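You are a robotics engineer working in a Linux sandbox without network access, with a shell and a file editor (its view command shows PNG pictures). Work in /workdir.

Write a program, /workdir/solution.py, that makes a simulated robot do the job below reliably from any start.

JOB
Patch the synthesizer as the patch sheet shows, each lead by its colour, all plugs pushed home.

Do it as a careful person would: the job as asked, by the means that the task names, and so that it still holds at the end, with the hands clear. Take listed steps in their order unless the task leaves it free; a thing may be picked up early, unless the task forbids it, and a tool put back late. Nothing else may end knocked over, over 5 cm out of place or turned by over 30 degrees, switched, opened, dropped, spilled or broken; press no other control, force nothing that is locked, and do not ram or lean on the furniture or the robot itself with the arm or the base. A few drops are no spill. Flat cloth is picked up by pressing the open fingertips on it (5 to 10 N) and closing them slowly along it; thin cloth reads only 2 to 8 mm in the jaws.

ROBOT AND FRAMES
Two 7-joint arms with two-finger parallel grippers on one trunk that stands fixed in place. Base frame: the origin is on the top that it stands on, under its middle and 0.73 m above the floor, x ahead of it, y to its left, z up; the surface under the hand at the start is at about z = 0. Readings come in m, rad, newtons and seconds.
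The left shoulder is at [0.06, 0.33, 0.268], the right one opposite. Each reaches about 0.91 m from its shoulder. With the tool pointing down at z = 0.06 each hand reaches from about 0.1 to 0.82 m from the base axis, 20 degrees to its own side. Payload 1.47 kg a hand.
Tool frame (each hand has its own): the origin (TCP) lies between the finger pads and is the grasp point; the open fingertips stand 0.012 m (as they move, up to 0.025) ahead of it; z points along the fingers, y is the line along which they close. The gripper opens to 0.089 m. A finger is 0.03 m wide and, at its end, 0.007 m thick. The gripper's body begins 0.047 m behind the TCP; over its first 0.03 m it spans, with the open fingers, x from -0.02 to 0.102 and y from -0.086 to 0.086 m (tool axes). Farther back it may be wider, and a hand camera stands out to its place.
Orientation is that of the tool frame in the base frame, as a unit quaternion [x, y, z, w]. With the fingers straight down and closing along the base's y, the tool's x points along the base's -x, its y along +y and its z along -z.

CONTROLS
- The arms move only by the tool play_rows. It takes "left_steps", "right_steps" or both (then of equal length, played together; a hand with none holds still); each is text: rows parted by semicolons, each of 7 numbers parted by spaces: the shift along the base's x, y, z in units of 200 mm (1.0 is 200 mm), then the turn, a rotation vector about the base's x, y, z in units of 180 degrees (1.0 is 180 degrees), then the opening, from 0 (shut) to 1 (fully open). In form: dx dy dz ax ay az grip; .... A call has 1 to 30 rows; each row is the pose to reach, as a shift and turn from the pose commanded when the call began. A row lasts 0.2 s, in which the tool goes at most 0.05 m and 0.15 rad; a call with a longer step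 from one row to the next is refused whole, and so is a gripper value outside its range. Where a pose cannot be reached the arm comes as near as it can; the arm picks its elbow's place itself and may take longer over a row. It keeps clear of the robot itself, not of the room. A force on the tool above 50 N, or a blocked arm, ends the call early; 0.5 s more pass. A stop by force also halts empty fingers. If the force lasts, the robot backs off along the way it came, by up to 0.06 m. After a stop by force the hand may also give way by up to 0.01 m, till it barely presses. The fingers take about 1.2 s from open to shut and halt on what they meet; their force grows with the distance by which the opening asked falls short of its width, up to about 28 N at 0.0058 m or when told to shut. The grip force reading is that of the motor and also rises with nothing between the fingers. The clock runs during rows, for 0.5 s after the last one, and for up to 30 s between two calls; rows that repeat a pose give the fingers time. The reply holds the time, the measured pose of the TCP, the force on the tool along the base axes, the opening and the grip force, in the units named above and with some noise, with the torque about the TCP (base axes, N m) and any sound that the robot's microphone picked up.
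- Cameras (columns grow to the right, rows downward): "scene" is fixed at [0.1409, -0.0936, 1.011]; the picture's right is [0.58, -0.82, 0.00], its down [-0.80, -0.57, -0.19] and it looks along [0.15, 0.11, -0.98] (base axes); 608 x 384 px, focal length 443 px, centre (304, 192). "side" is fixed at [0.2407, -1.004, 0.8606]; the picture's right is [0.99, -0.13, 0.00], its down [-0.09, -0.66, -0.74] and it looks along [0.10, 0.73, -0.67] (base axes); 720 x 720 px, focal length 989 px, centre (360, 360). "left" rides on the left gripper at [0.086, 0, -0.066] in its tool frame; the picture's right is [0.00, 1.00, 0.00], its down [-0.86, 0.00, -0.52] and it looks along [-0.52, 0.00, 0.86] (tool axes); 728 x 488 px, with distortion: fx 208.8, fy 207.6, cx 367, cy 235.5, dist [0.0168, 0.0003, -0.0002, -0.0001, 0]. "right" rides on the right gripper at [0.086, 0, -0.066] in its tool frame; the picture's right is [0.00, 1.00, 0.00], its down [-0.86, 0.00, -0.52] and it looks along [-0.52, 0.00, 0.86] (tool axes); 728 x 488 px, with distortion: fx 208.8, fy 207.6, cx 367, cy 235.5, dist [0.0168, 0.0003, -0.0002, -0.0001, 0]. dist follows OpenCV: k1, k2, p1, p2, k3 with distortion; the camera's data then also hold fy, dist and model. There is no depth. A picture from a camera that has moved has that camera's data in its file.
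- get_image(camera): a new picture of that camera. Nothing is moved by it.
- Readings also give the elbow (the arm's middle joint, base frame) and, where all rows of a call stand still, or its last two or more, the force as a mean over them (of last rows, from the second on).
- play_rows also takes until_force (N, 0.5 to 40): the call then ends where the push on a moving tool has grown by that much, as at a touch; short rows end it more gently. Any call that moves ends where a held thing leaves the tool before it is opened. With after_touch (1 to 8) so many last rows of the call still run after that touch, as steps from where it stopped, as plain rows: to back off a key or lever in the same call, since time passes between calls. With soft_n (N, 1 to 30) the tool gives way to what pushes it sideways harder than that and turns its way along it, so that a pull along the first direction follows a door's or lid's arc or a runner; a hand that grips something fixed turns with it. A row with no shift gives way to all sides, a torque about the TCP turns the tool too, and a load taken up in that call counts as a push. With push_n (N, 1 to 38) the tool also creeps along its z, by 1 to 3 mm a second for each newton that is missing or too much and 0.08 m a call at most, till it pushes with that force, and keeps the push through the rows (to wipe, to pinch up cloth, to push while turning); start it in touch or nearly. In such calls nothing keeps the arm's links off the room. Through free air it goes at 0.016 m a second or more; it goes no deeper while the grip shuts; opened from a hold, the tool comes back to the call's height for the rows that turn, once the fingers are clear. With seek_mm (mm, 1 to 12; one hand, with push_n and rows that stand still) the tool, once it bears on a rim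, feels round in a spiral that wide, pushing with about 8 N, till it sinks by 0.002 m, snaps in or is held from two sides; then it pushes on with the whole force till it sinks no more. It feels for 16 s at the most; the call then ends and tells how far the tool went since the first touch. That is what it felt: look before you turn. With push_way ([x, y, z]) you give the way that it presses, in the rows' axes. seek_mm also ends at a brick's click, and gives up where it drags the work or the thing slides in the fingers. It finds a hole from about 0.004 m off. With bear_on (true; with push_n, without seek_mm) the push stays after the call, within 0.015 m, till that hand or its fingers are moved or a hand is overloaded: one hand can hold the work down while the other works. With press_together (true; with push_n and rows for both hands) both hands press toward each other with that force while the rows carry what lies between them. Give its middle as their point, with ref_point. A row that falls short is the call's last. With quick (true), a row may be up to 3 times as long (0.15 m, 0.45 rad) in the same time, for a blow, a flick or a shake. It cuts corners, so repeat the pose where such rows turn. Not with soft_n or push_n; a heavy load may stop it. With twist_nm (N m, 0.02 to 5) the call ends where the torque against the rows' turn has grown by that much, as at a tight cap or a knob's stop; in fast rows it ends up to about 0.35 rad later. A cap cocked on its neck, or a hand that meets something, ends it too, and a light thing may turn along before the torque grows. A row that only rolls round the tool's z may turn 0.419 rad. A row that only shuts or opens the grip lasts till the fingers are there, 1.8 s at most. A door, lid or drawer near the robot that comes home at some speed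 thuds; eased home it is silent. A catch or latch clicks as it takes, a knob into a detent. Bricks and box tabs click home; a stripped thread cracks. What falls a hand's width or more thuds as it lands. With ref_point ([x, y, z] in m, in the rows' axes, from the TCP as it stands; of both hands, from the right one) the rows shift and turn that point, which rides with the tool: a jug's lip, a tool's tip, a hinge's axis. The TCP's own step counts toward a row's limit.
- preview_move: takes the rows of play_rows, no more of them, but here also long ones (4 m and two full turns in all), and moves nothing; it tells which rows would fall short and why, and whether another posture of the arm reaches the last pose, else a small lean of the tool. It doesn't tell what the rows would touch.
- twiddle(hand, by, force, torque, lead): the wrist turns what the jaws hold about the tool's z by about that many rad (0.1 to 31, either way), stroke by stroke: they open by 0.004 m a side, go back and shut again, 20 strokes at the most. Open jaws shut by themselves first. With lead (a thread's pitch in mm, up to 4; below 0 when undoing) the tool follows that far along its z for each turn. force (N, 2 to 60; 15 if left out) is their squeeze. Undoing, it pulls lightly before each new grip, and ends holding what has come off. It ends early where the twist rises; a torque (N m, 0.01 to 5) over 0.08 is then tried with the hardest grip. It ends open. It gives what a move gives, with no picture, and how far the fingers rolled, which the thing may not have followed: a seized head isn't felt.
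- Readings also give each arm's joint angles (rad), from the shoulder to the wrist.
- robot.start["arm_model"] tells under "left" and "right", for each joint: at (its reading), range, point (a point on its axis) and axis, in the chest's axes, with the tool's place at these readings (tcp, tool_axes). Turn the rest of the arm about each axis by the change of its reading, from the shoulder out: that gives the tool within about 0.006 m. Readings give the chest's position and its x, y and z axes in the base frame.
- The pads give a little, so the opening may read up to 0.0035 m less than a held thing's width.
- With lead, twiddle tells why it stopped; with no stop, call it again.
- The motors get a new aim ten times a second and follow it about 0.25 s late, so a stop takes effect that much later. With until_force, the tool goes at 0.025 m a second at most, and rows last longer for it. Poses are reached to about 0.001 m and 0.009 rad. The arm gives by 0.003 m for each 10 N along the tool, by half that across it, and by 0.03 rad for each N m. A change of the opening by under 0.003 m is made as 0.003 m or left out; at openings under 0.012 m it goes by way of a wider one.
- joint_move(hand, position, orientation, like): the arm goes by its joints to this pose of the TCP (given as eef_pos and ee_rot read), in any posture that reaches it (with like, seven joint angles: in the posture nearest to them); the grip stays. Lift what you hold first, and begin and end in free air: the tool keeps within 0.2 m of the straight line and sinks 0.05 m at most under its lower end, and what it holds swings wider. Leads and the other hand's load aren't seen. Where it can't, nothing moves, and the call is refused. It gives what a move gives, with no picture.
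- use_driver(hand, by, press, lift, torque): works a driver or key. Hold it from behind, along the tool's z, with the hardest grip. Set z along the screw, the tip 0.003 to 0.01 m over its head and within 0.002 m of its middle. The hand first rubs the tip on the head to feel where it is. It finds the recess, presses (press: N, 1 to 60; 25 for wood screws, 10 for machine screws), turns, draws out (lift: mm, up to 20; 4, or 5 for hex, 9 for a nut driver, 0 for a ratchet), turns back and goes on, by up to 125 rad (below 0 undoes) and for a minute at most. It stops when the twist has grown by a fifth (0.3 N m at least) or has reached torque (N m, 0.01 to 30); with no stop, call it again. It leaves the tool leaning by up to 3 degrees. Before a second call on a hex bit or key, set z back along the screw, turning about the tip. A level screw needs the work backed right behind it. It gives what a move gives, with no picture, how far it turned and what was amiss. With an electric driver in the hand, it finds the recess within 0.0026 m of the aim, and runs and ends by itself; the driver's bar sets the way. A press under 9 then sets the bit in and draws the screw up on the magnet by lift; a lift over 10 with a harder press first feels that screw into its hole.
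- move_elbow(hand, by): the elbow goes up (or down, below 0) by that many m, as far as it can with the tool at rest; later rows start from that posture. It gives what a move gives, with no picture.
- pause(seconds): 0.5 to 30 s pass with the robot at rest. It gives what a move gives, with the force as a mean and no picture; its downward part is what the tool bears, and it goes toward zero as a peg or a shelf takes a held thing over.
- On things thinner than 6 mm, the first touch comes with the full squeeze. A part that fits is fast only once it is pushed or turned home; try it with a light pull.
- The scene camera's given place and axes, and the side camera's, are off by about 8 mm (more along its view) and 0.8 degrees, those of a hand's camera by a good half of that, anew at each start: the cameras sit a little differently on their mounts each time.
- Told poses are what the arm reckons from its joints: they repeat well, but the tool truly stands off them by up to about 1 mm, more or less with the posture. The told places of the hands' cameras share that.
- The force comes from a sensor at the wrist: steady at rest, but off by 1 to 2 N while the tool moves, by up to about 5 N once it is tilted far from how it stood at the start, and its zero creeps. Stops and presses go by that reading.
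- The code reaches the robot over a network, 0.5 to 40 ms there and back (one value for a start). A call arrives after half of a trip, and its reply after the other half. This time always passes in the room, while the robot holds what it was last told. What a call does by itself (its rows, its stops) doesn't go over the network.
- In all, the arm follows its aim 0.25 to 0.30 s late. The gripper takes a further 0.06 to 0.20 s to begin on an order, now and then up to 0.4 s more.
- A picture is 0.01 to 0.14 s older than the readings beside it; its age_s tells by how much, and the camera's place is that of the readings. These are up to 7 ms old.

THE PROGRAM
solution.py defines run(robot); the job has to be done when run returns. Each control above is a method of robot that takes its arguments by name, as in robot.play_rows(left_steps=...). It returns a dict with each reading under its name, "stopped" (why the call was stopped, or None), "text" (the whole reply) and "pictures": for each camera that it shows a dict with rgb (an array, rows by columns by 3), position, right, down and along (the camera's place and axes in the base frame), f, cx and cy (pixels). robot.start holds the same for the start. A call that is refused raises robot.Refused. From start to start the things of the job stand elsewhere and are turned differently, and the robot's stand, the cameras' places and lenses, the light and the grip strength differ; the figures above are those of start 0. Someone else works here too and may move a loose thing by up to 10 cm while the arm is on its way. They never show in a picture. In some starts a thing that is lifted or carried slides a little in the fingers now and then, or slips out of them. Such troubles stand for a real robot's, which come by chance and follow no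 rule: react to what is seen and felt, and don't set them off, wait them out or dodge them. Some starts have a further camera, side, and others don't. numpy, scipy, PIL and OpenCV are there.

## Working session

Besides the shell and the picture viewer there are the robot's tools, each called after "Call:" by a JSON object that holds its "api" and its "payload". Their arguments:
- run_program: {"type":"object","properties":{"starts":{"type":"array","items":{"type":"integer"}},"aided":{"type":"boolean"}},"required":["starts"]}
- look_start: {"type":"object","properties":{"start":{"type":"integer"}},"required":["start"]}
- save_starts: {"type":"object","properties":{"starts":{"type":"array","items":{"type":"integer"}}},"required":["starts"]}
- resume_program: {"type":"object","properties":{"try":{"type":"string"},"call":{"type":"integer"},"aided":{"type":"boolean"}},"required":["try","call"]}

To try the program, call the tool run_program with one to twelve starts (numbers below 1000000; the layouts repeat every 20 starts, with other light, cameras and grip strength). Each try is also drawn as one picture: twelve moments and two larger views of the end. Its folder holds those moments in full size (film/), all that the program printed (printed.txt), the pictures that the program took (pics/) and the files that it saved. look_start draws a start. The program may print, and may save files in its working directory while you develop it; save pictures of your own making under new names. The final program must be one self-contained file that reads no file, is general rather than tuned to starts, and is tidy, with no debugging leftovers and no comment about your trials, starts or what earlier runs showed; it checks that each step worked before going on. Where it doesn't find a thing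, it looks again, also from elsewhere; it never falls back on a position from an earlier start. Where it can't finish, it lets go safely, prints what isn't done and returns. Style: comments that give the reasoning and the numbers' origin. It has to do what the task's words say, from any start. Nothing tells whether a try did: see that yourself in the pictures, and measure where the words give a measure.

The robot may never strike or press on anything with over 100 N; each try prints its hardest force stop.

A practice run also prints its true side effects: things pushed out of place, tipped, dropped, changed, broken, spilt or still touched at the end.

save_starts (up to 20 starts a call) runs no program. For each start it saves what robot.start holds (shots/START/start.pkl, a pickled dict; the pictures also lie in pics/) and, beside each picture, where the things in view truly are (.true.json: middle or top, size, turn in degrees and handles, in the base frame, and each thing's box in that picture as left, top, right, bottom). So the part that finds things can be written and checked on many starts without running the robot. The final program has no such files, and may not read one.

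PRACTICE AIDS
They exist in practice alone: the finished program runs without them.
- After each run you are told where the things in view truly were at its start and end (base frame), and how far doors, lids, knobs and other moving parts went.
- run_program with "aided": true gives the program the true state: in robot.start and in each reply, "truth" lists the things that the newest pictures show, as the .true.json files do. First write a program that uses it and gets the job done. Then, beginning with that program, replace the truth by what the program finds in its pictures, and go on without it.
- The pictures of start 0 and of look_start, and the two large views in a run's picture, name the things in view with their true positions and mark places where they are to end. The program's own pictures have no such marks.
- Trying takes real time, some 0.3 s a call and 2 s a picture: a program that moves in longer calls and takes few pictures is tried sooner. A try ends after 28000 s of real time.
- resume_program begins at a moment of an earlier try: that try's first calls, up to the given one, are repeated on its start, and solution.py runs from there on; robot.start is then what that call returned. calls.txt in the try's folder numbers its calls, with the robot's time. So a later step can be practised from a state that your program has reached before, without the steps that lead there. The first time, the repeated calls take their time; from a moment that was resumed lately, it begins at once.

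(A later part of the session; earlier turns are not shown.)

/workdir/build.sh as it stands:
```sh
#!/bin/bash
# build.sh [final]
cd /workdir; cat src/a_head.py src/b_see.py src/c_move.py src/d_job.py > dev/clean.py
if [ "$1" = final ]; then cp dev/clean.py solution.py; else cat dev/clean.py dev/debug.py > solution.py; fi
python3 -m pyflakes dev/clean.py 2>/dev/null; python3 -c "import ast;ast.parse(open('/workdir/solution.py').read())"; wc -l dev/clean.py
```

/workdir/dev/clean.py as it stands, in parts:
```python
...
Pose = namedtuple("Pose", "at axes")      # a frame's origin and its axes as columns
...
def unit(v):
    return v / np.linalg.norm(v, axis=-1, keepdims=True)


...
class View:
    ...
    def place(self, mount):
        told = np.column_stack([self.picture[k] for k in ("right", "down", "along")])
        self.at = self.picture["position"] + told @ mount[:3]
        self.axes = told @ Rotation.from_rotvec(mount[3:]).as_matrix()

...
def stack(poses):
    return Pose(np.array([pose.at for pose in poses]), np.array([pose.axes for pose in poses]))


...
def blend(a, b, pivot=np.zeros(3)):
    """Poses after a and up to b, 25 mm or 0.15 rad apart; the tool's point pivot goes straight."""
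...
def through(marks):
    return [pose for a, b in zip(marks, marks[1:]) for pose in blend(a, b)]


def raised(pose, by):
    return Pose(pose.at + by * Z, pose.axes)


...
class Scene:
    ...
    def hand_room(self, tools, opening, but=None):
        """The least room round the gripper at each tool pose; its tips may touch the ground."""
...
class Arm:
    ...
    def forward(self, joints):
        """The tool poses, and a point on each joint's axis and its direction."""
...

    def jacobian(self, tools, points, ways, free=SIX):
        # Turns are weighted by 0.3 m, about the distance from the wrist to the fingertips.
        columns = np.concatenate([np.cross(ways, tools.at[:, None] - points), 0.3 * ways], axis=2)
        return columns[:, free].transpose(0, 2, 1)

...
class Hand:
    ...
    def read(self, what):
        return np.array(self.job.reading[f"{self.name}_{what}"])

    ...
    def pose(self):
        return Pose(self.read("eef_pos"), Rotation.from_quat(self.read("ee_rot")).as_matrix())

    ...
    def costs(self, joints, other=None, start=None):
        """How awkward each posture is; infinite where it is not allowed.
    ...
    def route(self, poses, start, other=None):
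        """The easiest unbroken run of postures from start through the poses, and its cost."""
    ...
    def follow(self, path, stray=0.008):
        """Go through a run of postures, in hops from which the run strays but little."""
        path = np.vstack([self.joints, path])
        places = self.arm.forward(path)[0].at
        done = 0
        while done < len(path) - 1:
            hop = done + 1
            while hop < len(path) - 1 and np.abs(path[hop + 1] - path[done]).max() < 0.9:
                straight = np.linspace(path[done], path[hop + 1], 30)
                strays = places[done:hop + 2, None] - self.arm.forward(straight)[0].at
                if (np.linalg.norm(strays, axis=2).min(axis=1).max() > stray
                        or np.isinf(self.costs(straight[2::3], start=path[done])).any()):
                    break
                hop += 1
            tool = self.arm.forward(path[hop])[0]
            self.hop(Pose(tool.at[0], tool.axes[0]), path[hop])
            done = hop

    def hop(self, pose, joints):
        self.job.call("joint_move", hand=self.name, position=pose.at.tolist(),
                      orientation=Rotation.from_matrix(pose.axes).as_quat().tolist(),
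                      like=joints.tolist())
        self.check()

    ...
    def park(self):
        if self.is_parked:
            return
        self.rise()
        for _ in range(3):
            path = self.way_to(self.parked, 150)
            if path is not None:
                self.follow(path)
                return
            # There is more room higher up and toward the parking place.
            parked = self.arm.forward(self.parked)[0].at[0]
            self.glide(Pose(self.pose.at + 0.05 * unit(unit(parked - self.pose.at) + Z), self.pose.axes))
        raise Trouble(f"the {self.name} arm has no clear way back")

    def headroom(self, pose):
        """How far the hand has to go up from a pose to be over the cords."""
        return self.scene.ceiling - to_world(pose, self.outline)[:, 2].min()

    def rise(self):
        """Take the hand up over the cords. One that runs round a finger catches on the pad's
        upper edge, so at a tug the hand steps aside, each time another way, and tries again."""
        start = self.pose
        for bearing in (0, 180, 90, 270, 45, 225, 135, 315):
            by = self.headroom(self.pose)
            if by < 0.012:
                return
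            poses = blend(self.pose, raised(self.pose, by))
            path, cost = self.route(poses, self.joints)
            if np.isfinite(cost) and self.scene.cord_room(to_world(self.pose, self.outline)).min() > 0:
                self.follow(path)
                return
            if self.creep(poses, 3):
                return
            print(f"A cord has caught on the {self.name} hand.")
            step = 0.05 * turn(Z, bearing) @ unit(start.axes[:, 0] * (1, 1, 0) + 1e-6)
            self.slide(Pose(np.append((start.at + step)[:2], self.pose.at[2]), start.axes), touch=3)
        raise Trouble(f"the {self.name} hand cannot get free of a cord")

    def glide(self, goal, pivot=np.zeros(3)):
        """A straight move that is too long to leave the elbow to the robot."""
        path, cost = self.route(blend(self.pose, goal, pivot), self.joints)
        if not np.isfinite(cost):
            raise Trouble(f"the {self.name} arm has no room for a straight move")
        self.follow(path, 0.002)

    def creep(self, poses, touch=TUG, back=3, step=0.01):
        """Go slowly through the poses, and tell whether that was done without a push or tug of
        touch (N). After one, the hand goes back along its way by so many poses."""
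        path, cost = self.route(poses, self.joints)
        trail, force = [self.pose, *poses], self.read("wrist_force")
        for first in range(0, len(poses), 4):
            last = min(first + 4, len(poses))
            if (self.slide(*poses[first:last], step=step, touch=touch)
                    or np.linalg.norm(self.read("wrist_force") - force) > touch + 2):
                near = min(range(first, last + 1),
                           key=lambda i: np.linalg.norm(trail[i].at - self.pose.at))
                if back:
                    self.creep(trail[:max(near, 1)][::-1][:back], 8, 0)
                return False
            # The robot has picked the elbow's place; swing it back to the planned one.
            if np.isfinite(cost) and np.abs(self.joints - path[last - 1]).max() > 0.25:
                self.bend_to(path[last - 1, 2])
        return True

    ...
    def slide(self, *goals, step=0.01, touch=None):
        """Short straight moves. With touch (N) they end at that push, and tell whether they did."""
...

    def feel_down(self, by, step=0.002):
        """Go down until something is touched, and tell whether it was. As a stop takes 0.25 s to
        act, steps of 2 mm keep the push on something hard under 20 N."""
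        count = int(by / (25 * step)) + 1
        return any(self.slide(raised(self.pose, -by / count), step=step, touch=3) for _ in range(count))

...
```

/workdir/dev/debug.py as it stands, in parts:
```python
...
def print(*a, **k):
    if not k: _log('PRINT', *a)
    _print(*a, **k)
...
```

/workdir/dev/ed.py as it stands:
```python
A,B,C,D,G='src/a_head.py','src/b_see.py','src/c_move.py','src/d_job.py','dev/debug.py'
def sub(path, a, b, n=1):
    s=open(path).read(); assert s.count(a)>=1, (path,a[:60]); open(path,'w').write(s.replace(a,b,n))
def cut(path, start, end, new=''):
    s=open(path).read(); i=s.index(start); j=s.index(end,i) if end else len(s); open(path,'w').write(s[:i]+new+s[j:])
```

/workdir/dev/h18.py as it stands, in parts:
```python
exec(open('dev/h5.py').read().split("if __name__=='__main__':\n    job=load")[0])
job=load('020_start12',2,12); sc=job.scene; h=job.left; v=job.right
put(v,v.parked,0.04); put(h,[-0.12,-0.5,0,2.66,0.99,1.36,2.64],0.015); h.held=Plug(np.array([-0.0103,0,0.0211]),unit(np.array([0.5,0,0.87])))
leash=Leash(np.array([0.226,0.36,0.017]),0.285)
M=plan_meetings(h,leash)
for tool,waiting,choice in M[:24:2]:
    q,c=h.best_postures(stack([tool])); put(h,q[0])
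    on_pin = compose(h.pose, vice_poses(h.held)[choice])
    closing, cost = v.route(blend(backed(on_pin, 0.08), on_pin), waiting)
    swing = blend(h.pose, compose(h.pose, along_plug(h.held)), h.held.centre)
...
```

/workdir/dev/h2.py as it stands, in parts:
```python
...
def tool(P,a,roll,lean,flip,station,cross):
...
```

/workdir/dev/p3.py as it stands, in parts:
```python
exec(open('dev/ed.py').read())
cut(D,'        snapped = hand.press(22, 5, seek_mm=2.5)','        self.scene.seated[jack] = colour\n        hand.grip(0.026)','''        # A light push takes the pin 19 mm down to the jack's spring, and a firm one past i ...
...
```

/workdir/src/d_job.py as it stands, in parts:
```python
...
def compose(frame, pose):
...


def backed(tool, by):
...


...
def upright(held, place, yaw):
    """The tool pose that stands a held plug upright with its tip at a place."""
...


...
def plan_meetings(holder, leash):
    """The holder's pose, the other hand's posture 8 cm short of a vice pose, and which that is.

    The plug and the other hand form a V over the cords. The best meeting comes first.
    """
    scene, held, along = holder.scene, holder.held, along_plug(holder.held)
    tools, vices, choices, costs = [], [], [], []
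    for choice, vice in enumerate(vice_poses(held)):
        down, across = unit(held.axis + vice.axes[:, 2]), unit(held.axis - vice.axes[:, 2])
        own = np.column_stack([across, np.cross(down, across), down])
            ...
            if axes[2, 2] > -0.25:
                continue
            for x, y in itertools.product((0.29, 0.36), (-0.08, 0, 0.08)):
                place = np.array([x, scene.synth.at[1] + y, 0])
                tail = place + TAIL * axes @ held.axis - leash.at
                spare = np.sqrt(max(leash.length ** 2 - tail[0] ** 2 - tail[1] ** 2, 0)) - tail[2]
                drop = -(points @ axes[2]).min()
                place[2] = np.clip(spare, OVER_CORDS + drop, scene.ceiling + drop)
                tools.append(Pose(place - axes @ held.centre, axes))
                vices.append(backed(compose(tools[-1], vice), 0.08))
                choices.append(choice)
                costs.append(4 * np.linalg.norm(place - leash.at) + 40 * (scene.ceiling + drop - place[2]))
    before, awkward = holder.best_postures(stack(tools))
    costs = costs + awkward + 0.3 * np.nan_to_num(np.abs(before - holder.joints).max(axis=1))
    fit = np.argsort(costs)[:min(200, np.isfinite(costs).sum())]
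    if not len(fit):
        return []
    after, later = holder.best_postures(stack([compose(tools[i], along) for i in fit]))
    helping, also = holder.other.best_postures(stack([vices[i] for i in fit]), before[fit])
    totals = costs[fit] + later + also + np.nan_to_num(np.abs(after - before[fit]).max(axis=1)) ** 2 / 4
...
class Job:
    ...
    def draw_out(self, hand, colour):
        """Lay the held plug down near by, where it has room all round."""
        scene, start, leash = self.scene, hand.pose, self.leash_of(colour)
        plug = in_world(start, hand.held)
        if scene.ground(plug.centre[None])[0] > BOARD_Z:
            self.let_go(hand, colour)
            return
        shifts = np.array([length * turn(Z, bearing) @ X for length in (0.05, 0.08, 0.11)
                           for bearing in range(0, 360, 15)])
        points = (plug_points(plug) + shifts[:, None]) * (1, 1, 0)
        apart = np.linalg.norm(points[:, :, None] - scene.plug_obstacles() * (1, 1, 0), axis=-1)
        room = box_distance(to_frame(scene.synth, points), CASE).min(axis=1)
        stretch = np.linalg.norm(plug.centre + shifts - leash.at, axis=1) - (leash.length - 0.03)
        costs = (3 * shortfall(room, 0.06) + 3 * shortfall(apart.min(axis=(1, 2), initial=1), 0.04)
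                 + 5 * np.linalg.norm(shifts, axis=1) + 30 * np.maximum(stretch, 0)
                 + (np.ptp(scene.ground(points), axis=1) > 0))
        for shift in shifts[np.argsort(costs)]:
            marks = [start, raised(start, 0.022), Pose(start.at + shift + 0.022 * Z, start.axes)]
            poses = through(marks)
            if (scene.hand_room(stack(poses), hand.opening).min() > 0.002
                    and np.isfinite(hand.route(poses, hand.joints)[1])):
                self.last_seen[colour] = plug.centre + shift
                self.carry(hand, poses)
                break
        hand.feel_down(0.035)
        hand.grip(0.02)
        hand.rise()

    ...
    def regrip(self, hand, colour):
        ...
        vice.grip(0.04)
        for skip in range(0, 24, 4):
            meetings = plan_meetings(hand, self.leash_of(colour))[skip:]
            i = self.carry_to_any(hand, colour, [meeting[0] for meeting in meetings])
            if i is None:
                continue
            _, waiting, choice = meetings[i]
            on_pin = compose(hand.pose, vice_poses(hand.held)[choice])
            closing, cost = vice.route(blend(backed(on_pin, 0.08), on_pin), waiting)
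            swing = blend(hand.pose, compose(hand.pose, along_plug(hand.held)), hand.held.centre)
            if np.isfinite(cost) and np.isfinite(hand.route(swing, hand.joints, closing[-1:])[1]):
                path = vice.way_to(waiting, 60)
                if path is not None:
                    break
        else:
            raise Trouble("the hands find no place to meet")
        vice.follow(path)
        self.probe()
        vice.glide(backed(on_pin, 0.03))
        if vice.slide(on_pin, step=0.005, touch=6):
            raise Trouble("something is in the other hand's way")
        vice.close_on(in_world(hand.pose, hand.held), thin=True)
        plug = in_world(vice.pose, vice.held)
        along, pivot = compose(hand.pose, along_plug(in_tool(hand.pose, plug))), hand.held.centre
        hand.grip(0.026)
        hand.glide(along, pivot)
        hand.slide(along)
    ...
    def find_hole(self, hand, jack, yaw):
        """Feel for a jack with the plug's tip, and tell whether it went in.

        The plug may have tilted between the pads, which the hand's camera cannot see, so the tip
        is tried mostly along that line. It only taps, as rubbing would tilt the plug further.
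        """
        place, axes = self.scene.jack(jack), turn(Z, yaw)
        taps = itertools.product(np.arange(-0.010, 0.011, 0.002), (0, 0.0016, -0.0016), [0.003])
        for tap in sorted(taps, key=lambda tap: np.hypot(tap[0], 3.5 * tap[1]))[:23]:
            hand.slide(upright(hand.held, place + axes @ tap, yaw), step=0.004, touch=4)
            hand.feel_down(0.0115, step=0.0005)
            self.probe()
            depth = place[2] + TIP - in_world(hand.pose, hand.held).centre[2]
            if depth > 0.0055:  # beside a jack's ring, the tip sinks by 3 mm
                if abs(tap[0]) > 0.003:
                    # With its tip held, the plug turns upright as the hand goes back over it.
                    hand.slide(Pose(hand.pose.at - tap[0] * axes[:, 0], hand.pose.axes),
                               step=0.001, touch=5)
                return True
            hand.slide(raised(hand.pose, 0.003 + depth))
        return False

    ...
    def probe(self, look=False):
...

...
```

```bash
cd /workdir; cat > dev/p4.py <<'E'
exec(open('dev/ed.py').read())
sub(C,'''    def feel_down(self, by, step=0.002):''','''    def feel_down(self, by, step=0.002, touch=3):''')
sub(C,'''        return any(self.slide(raised(self.pose, -by / count), step=step, touch=3) for _ in range(count))''',
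'''        return any(self.slide(raised(self.pose, -by / count), step=step, touch=touch)
                   for _ in range(count))''')
sub(C,'''                    or np.linalg.norm(self.read("wrist_force") - force) > touch + 2):''',
'''                    or np.linalg.norm(self.read("wrist_force") - force) > touch + 2
                    or np.linalg.norm(self.pose.at - trail[last].at) > 0.012):''')
sub(C,'''print(f"A cord has caught on the {self.name} hand.")''','''print(f"The {self.name} hand is held back on its way up.")''')
cut(D,'        taps = itertools.product(','            self.probe()\n            depth','''        taps = itertools.product(np.linspace(-0.012, 0.012, 11), (0, 0.002, -0.002), [0.004])
        for tap in sorted(taps, key=lambda tap: np.hypot(tap[0], 2.5 * tap[1]))[:21]:
            hand.slide(upright(hand.held, place + axes @ tap, yaw), step=0.004, touch=4)
            # With 8 N, the jack's chamfer draws in a tip that is up to 1.5 mm off.
            hand.feel_down(0.0135, step=0.0006, touch=8)
''')
sub(D,'hand.slide(raised(hand.pose, 0.003 + depth))','hand.slide(raised(hand.pose, 0.004 + max(depth, 0)))')
sub(D,'''                tools.append(Pose(place - axes @ held.centre, axes))
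                vices.append(backed(compose(tools[-1], vice), 0.08))
                choices.append(choice)
                costs.append(4 * np.linalg.norm(place - leash.at) + 40 * (scene.ceiling + drop - place[2]))''',
'''                sunk = scene.ceiling + drop - place[2]
                tools.append(Pose(place - axes @ held.centre, axes))
                vices.append(backed(compose(tools[-1], vice), max(0.08, 0.02 + 1.7 * sunk)))
                choices.append(choice)
                costs.append(4 * np.linalg.norm(place - leash.at) + 40 * sunk)''')
sub(D,'''the other hand's posture 8 cm short of a vice pose, and which that is.''','''the other hand's posture some way short of a vice pose, and which that is.''')
sub(D,'''vice.route(blend(backed(on_pin, 0.08), on_pin), waiting)''','''vice.route(blend(vice.arm.tool_at(waiting), on_pin), waiting)''')
sub(C,'''    def jacobian(self, tools''','''    def tool_at(self, joints):
        return Pose(*(part[0] for part in self.forward(joints)[0]))

    def jacobian(self, tools''')
sub(C,'''            tool = self.arm.forward(path[hop])[0]
            self.hop(Pose(tool.at[0], tool.axes[0]), path[hop])''','''            self.hop(self.arm.tool_at(path[hop]), path[hop])''')
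sub(C,'''            parked = self.arm.forward(self.parked)[0].at[0]
            self.glide(Pose(self.pose.at + 0.05 * unit(unit(parked - self.pose.at) + Z), self.pose.axes))''',
'''            way = unit(unit(self.arm.tool_at(self.parked).at - self.pose.at) + Z)
            self.glide(Pose(self.pose.at + 0.05 * way, self.pose.axes))''')
sub(D,'''            marks = [start, raised(start, 0.022), Pose(start.at + shift + 0.022 * Z, start.axes)]
            poses = through(marks)
            if (scene.hand_room(stack(poses), hand.opening).min() > 0.002
                    and np.isfinite(hand.route(poses, hand.joints)[1])):''',
'''            end = Pose(start.at + shift + 0.022 * Z, start.axes)
            poses = through([start, raised(start, 0.022), end])
            ascent = blend(end, raised(end, hand.headroom(end)))
            if (scene.hand_room(stack(poses), hand.opening).min() > 0.002
                    and np.isfinite(hand.route(poses + ascent, hand.joints)[1])):''')
E
python3 dev/p4.py; ./build.sh; sed -i 's/blend(backed(on_pin, 0.08), on_pin)/blend(v.arm.tool_at(waiting), on_pin)/' dev/h18.py; python3 dev/h18.py | cut -c1-130; ./sg 020_start2 6 . 150 | sed -E "s/\['(stops so far|hardest press|head pan).*//; s/q \[[^]]*\]//" | awk '/^<- take/{p=1} p' | head -32
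```

```text
2014 dev/clean.py
[0.29 0.18 0.25] [-0.1 -0.5 -0.   2.6  0.8  1.6  2.5] closing 0.3 swing 0.0 0.0 True [[6.2 6.5 2.  3.4 1.6 1.3 0.8]] 0.126 0.068
[0.28 0.18 0.24] [-0.3 -0.6 -0.   2.8  1.   1.6  2.1] closing 0.0 swing 0.0 0.0 True [[6.7 6.9 1.8 3.  1.6 3.  1.3]] 0.126 0.075
[0.28 0.18 0.25] [-0.2 -0.8 -0.   2.9  0.9  1.5  2.7] closing 0.0 swing 0.1 0.1 True [[6.5 7.  2.6 4.1 1.6 2.5 1.5]] 0.126 0.068
[0.35 0.18 0.24] [-0.2 -0.3 -0.   2.6  1.   1.5  2.1] closing 0.0 swing 0.0 0.0 True [[7.2 6.6 2.4 4.6 1.6 1.5 1.2]] 0.126 0.075
[0.29 0.17 0.26] [ 0.  -0.3 -0.   2.4  0.7  1.7  2.8] closing 0.4 swing 0.0 0.0 True [[6.5 6.6 1.7 3.7 1.6 1.5 0.9]] 0.126 0.047
[0.36 0.17 0.26] [-0.4 -0.3  0.3  2.4  0.9  1.6  2.9] closing 0.0 swing 0.1 0.1 True [[7.3 6.2 2.9 5.3 1.6 3.6 2.3]] 0.126 0.047
[0.36 0.18 0.25] [-0.1 -0.2 -0.   2.4  0.8  1.6  2.5] closing 0.7 swing 0.0 0.0 True [[7.6 6.7 1.8 5.  1.6 0.7 1. ]] 0.126 0.068
[0.34 0.17 0.25] [-0.4 -0.9  0.3  2.9  1.2  1.3  2.4] closing 0.9 swing 0.1 0.1 True [[7.7 6.3 1.8 5.2 1.6 3.7 0.6]] 0.126 0.047
[0.35 0.1  0.25] [ 0.2 -0.5 -0.   2.7  1.1  1.1  2.8] closing 0.0 swing 0.0 0.0 True [[5.6 7.  3.5 6.2 1.6 3.4 2. ]] 0.126 0.068
[0.35 0.1  0.27] [ 0.3 -0.4 -0.   2.4  0.8  1.2  2.7] closing 0.4 swing 0.0 0.0 True [[6.3 6.2 2.5 3.9 1.6 2.5 0.9]] 0.126 0.04
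[0.34 0.17 0.25] [-0.4 -0.9  0.3  2.9  1.3  1.3  2.8] closing 0.0 swing 0.1 0.1 True [[7.7 6.8 3.  5.9 1.6 5.3 2.4]] 0.126 0.068
[0.28 0.18 0.27] [ 0.  -0.7 -0.   2.6  0.7  1.5  2.6] closing inf swing 0.0 0.0 True [[ 6.2  6.2  2.5  3.6  1.6  3.6 -0.1]] 0.126 
<- take 19.7s c[ 0.3391 -0.3157 0.0192] ax[-0.988 0.093 0.12 ]
TRUTH [('g', [0.344, -0.318, 0.017], 86.0, 90), ('g', [0.308, -0.106, 0.076], -123.0, 0)]
regrip green
play_ l #711 t1453 [0.5598, 0.33, 0.572]  F [1.1, 0.8, -0.3] w 0.04 
play_ r #712 t1459 [0.3526, -0.3166, 0.1383]  F [0.2, 0.3, 0.0] w 0.0168 3.5 
play_ r #713 t1464 [0.3542, -0.3182, 0.2391]  F [0.0, 0.4, 0.6] w 0.0156 3.5 
play_ r #714 t1468 [0.3489, -0.3031, 0.3137]  F [-0.2, 0.1, -0.2] w 0.0156 3.5 
play_ r #715 t1471 [0.3281, -0.252, 0.3135]  F [-0.3, 0.2, 0.0] w 0.0156 3.5 
play_ r #716 t1474 [0.3097, -0.1979, 0.3208]  F [-0.2, 0.8, 0.0] w 0.0156 3.5 
joint r #717 t1475 [0.3096, -0.1981, 0.3207]  F [-0.2, 0.5, -0.1] w 0.0156 
play_ r #718 t1478 [0.2922, -0.1433, 0.3257]  F [-0.1, 0.6, 0.0] w 0.0152 3.5 
play_ r #719 t1481 [0.2763, -0.0885, 0.3276]  F [0.6, 1.1, 0.2] w 0.0152 3.5 
joint r #720 t1482 [0.2764, -0.0885, 0.3281]  F [0.2, 0.9, 0.0] w 0.0152 
play_ r #721 t1484 [0.2766, -0.0885, 0.3555]  F [0.5, 1.3, -0.1] w 0.0152 3.5 
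joint l #722 t1486 [0.5326, 0.2647, 0.5056]  F [0.8, 0.4, -0.1] w 0.04 
joint l #723 t1488 [0.4904, 0.1971, 0.4502]  F [0.9, 0.6, 0.0] w 0.04 
joint l #724 t1490 [0.4348, 0.1332, 0.4083]  F [1.0, 0.4, 0.0] w 0.04 
joint l #725 t1491 [0.3708, 0.0757, 0.3817]  F [0.9, 0.3, -0.1] w 0.04 
joint l #726 t1493 [0.3022, 0.03, 0.3681]  F [0.9, 0.3, -0.4] w 0.04 
joint l #727 t1494 [0.2787, 0.018, 0.3674]  F [0.7, 0.2, 0.0] w 0.04 
probe c[ 0.2845 -0.0765 0.3346] ax[-0.671 0.509 -0.54 ] [('g', [0.291, -0.08, 0.334], 47.0, 50), ('g', [0.308, -0.106, 0.076], -123.0, 0)]
joint l #728 t1495 [0.2698, -0.0236, 0.3405]  F [0.4, 1.6, -0.6] w 0.04 
play_ l #729 t1497 [0.2643, -0.0479, 0.3247]  F [1.0, 0.5, 0.2] w 0.04 6 
play_ l #730 t1499 [0.2645, -0.0476, 0.3243]  F [1.2, 0.9, -0.1] w 0.0044 
play_ r #731 t1501 [0.2764, -0.0886, 0.3555]  F [0.3, 1.0, 0.0] w 0.026 
joint r #732 t1502 [0.2841, -0.0917, 0.3572]  F [-0.2, 0.3, 0.2] w 0.026 
joint r #733 t1503 [0.2865, -0.0915, 0.3576]  F [0.3, 0.2, 0.6] w 0.026 
joint r #734 t1504 [0.2895, -0.092, 0.3569]  F [0.3, 0.2, 0.6] w 0.026 
joint r #735 t1505 [0.293, -0.0921, 0.3566]  F [-0.3, -0.1, 0.2] w 0.026 
joint r #736 t1506 [0.2979, -0.0921, 0.3542]  F [0.0, 0.0, 0.0] w 0.026 
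joint r #737 t1507 [0.3034, -0.0913, 0.3506]  dq0.05 F [-0.4, -0.1, 0.8] w 0.026 
play_ r #738 t1508 [0.3023, -0.0903, 0.3495]  F [-0.5, 0.1, 0.5] w 0.026 
```

```bash
cd /workdir && ls && wc -l src/*.py && cat build.sh && ls -d try* 2>/dev/null | tail -5; ls runs 2>/dev/null | tail
```

```text
build.sh
dev
lg
mine
mont.py
pics
pk
rs
runs
sg
shots
sm
solution.py
src
start0
   133 src/a_head.py
   396 src/b_see.py
   603 src/c_move.py
   882 src/d_job.py
  2014 total
#!/bin/bash
# build.sh [final]
cd /workdir; cat src/a_head.py src/b_see.py src/c_move.py src/d_job.py > dev/clean.py
if [ "$1" = final ]; then cp dev/clean.py solution.py; else cat dev/clean.py dev/debug.py > solution.py; fi
python3 -m pyflakes dev/clean.py 2>/dev/null; python3 -c "import ast;ast.parse(open('/workdir/solution.py').read())"; wc -l dev/clean.py
017_start2
018_start2
019_start12
019_start2
019_start7
019_start9
020_start12
020_start2
020_start5
020_start9
```

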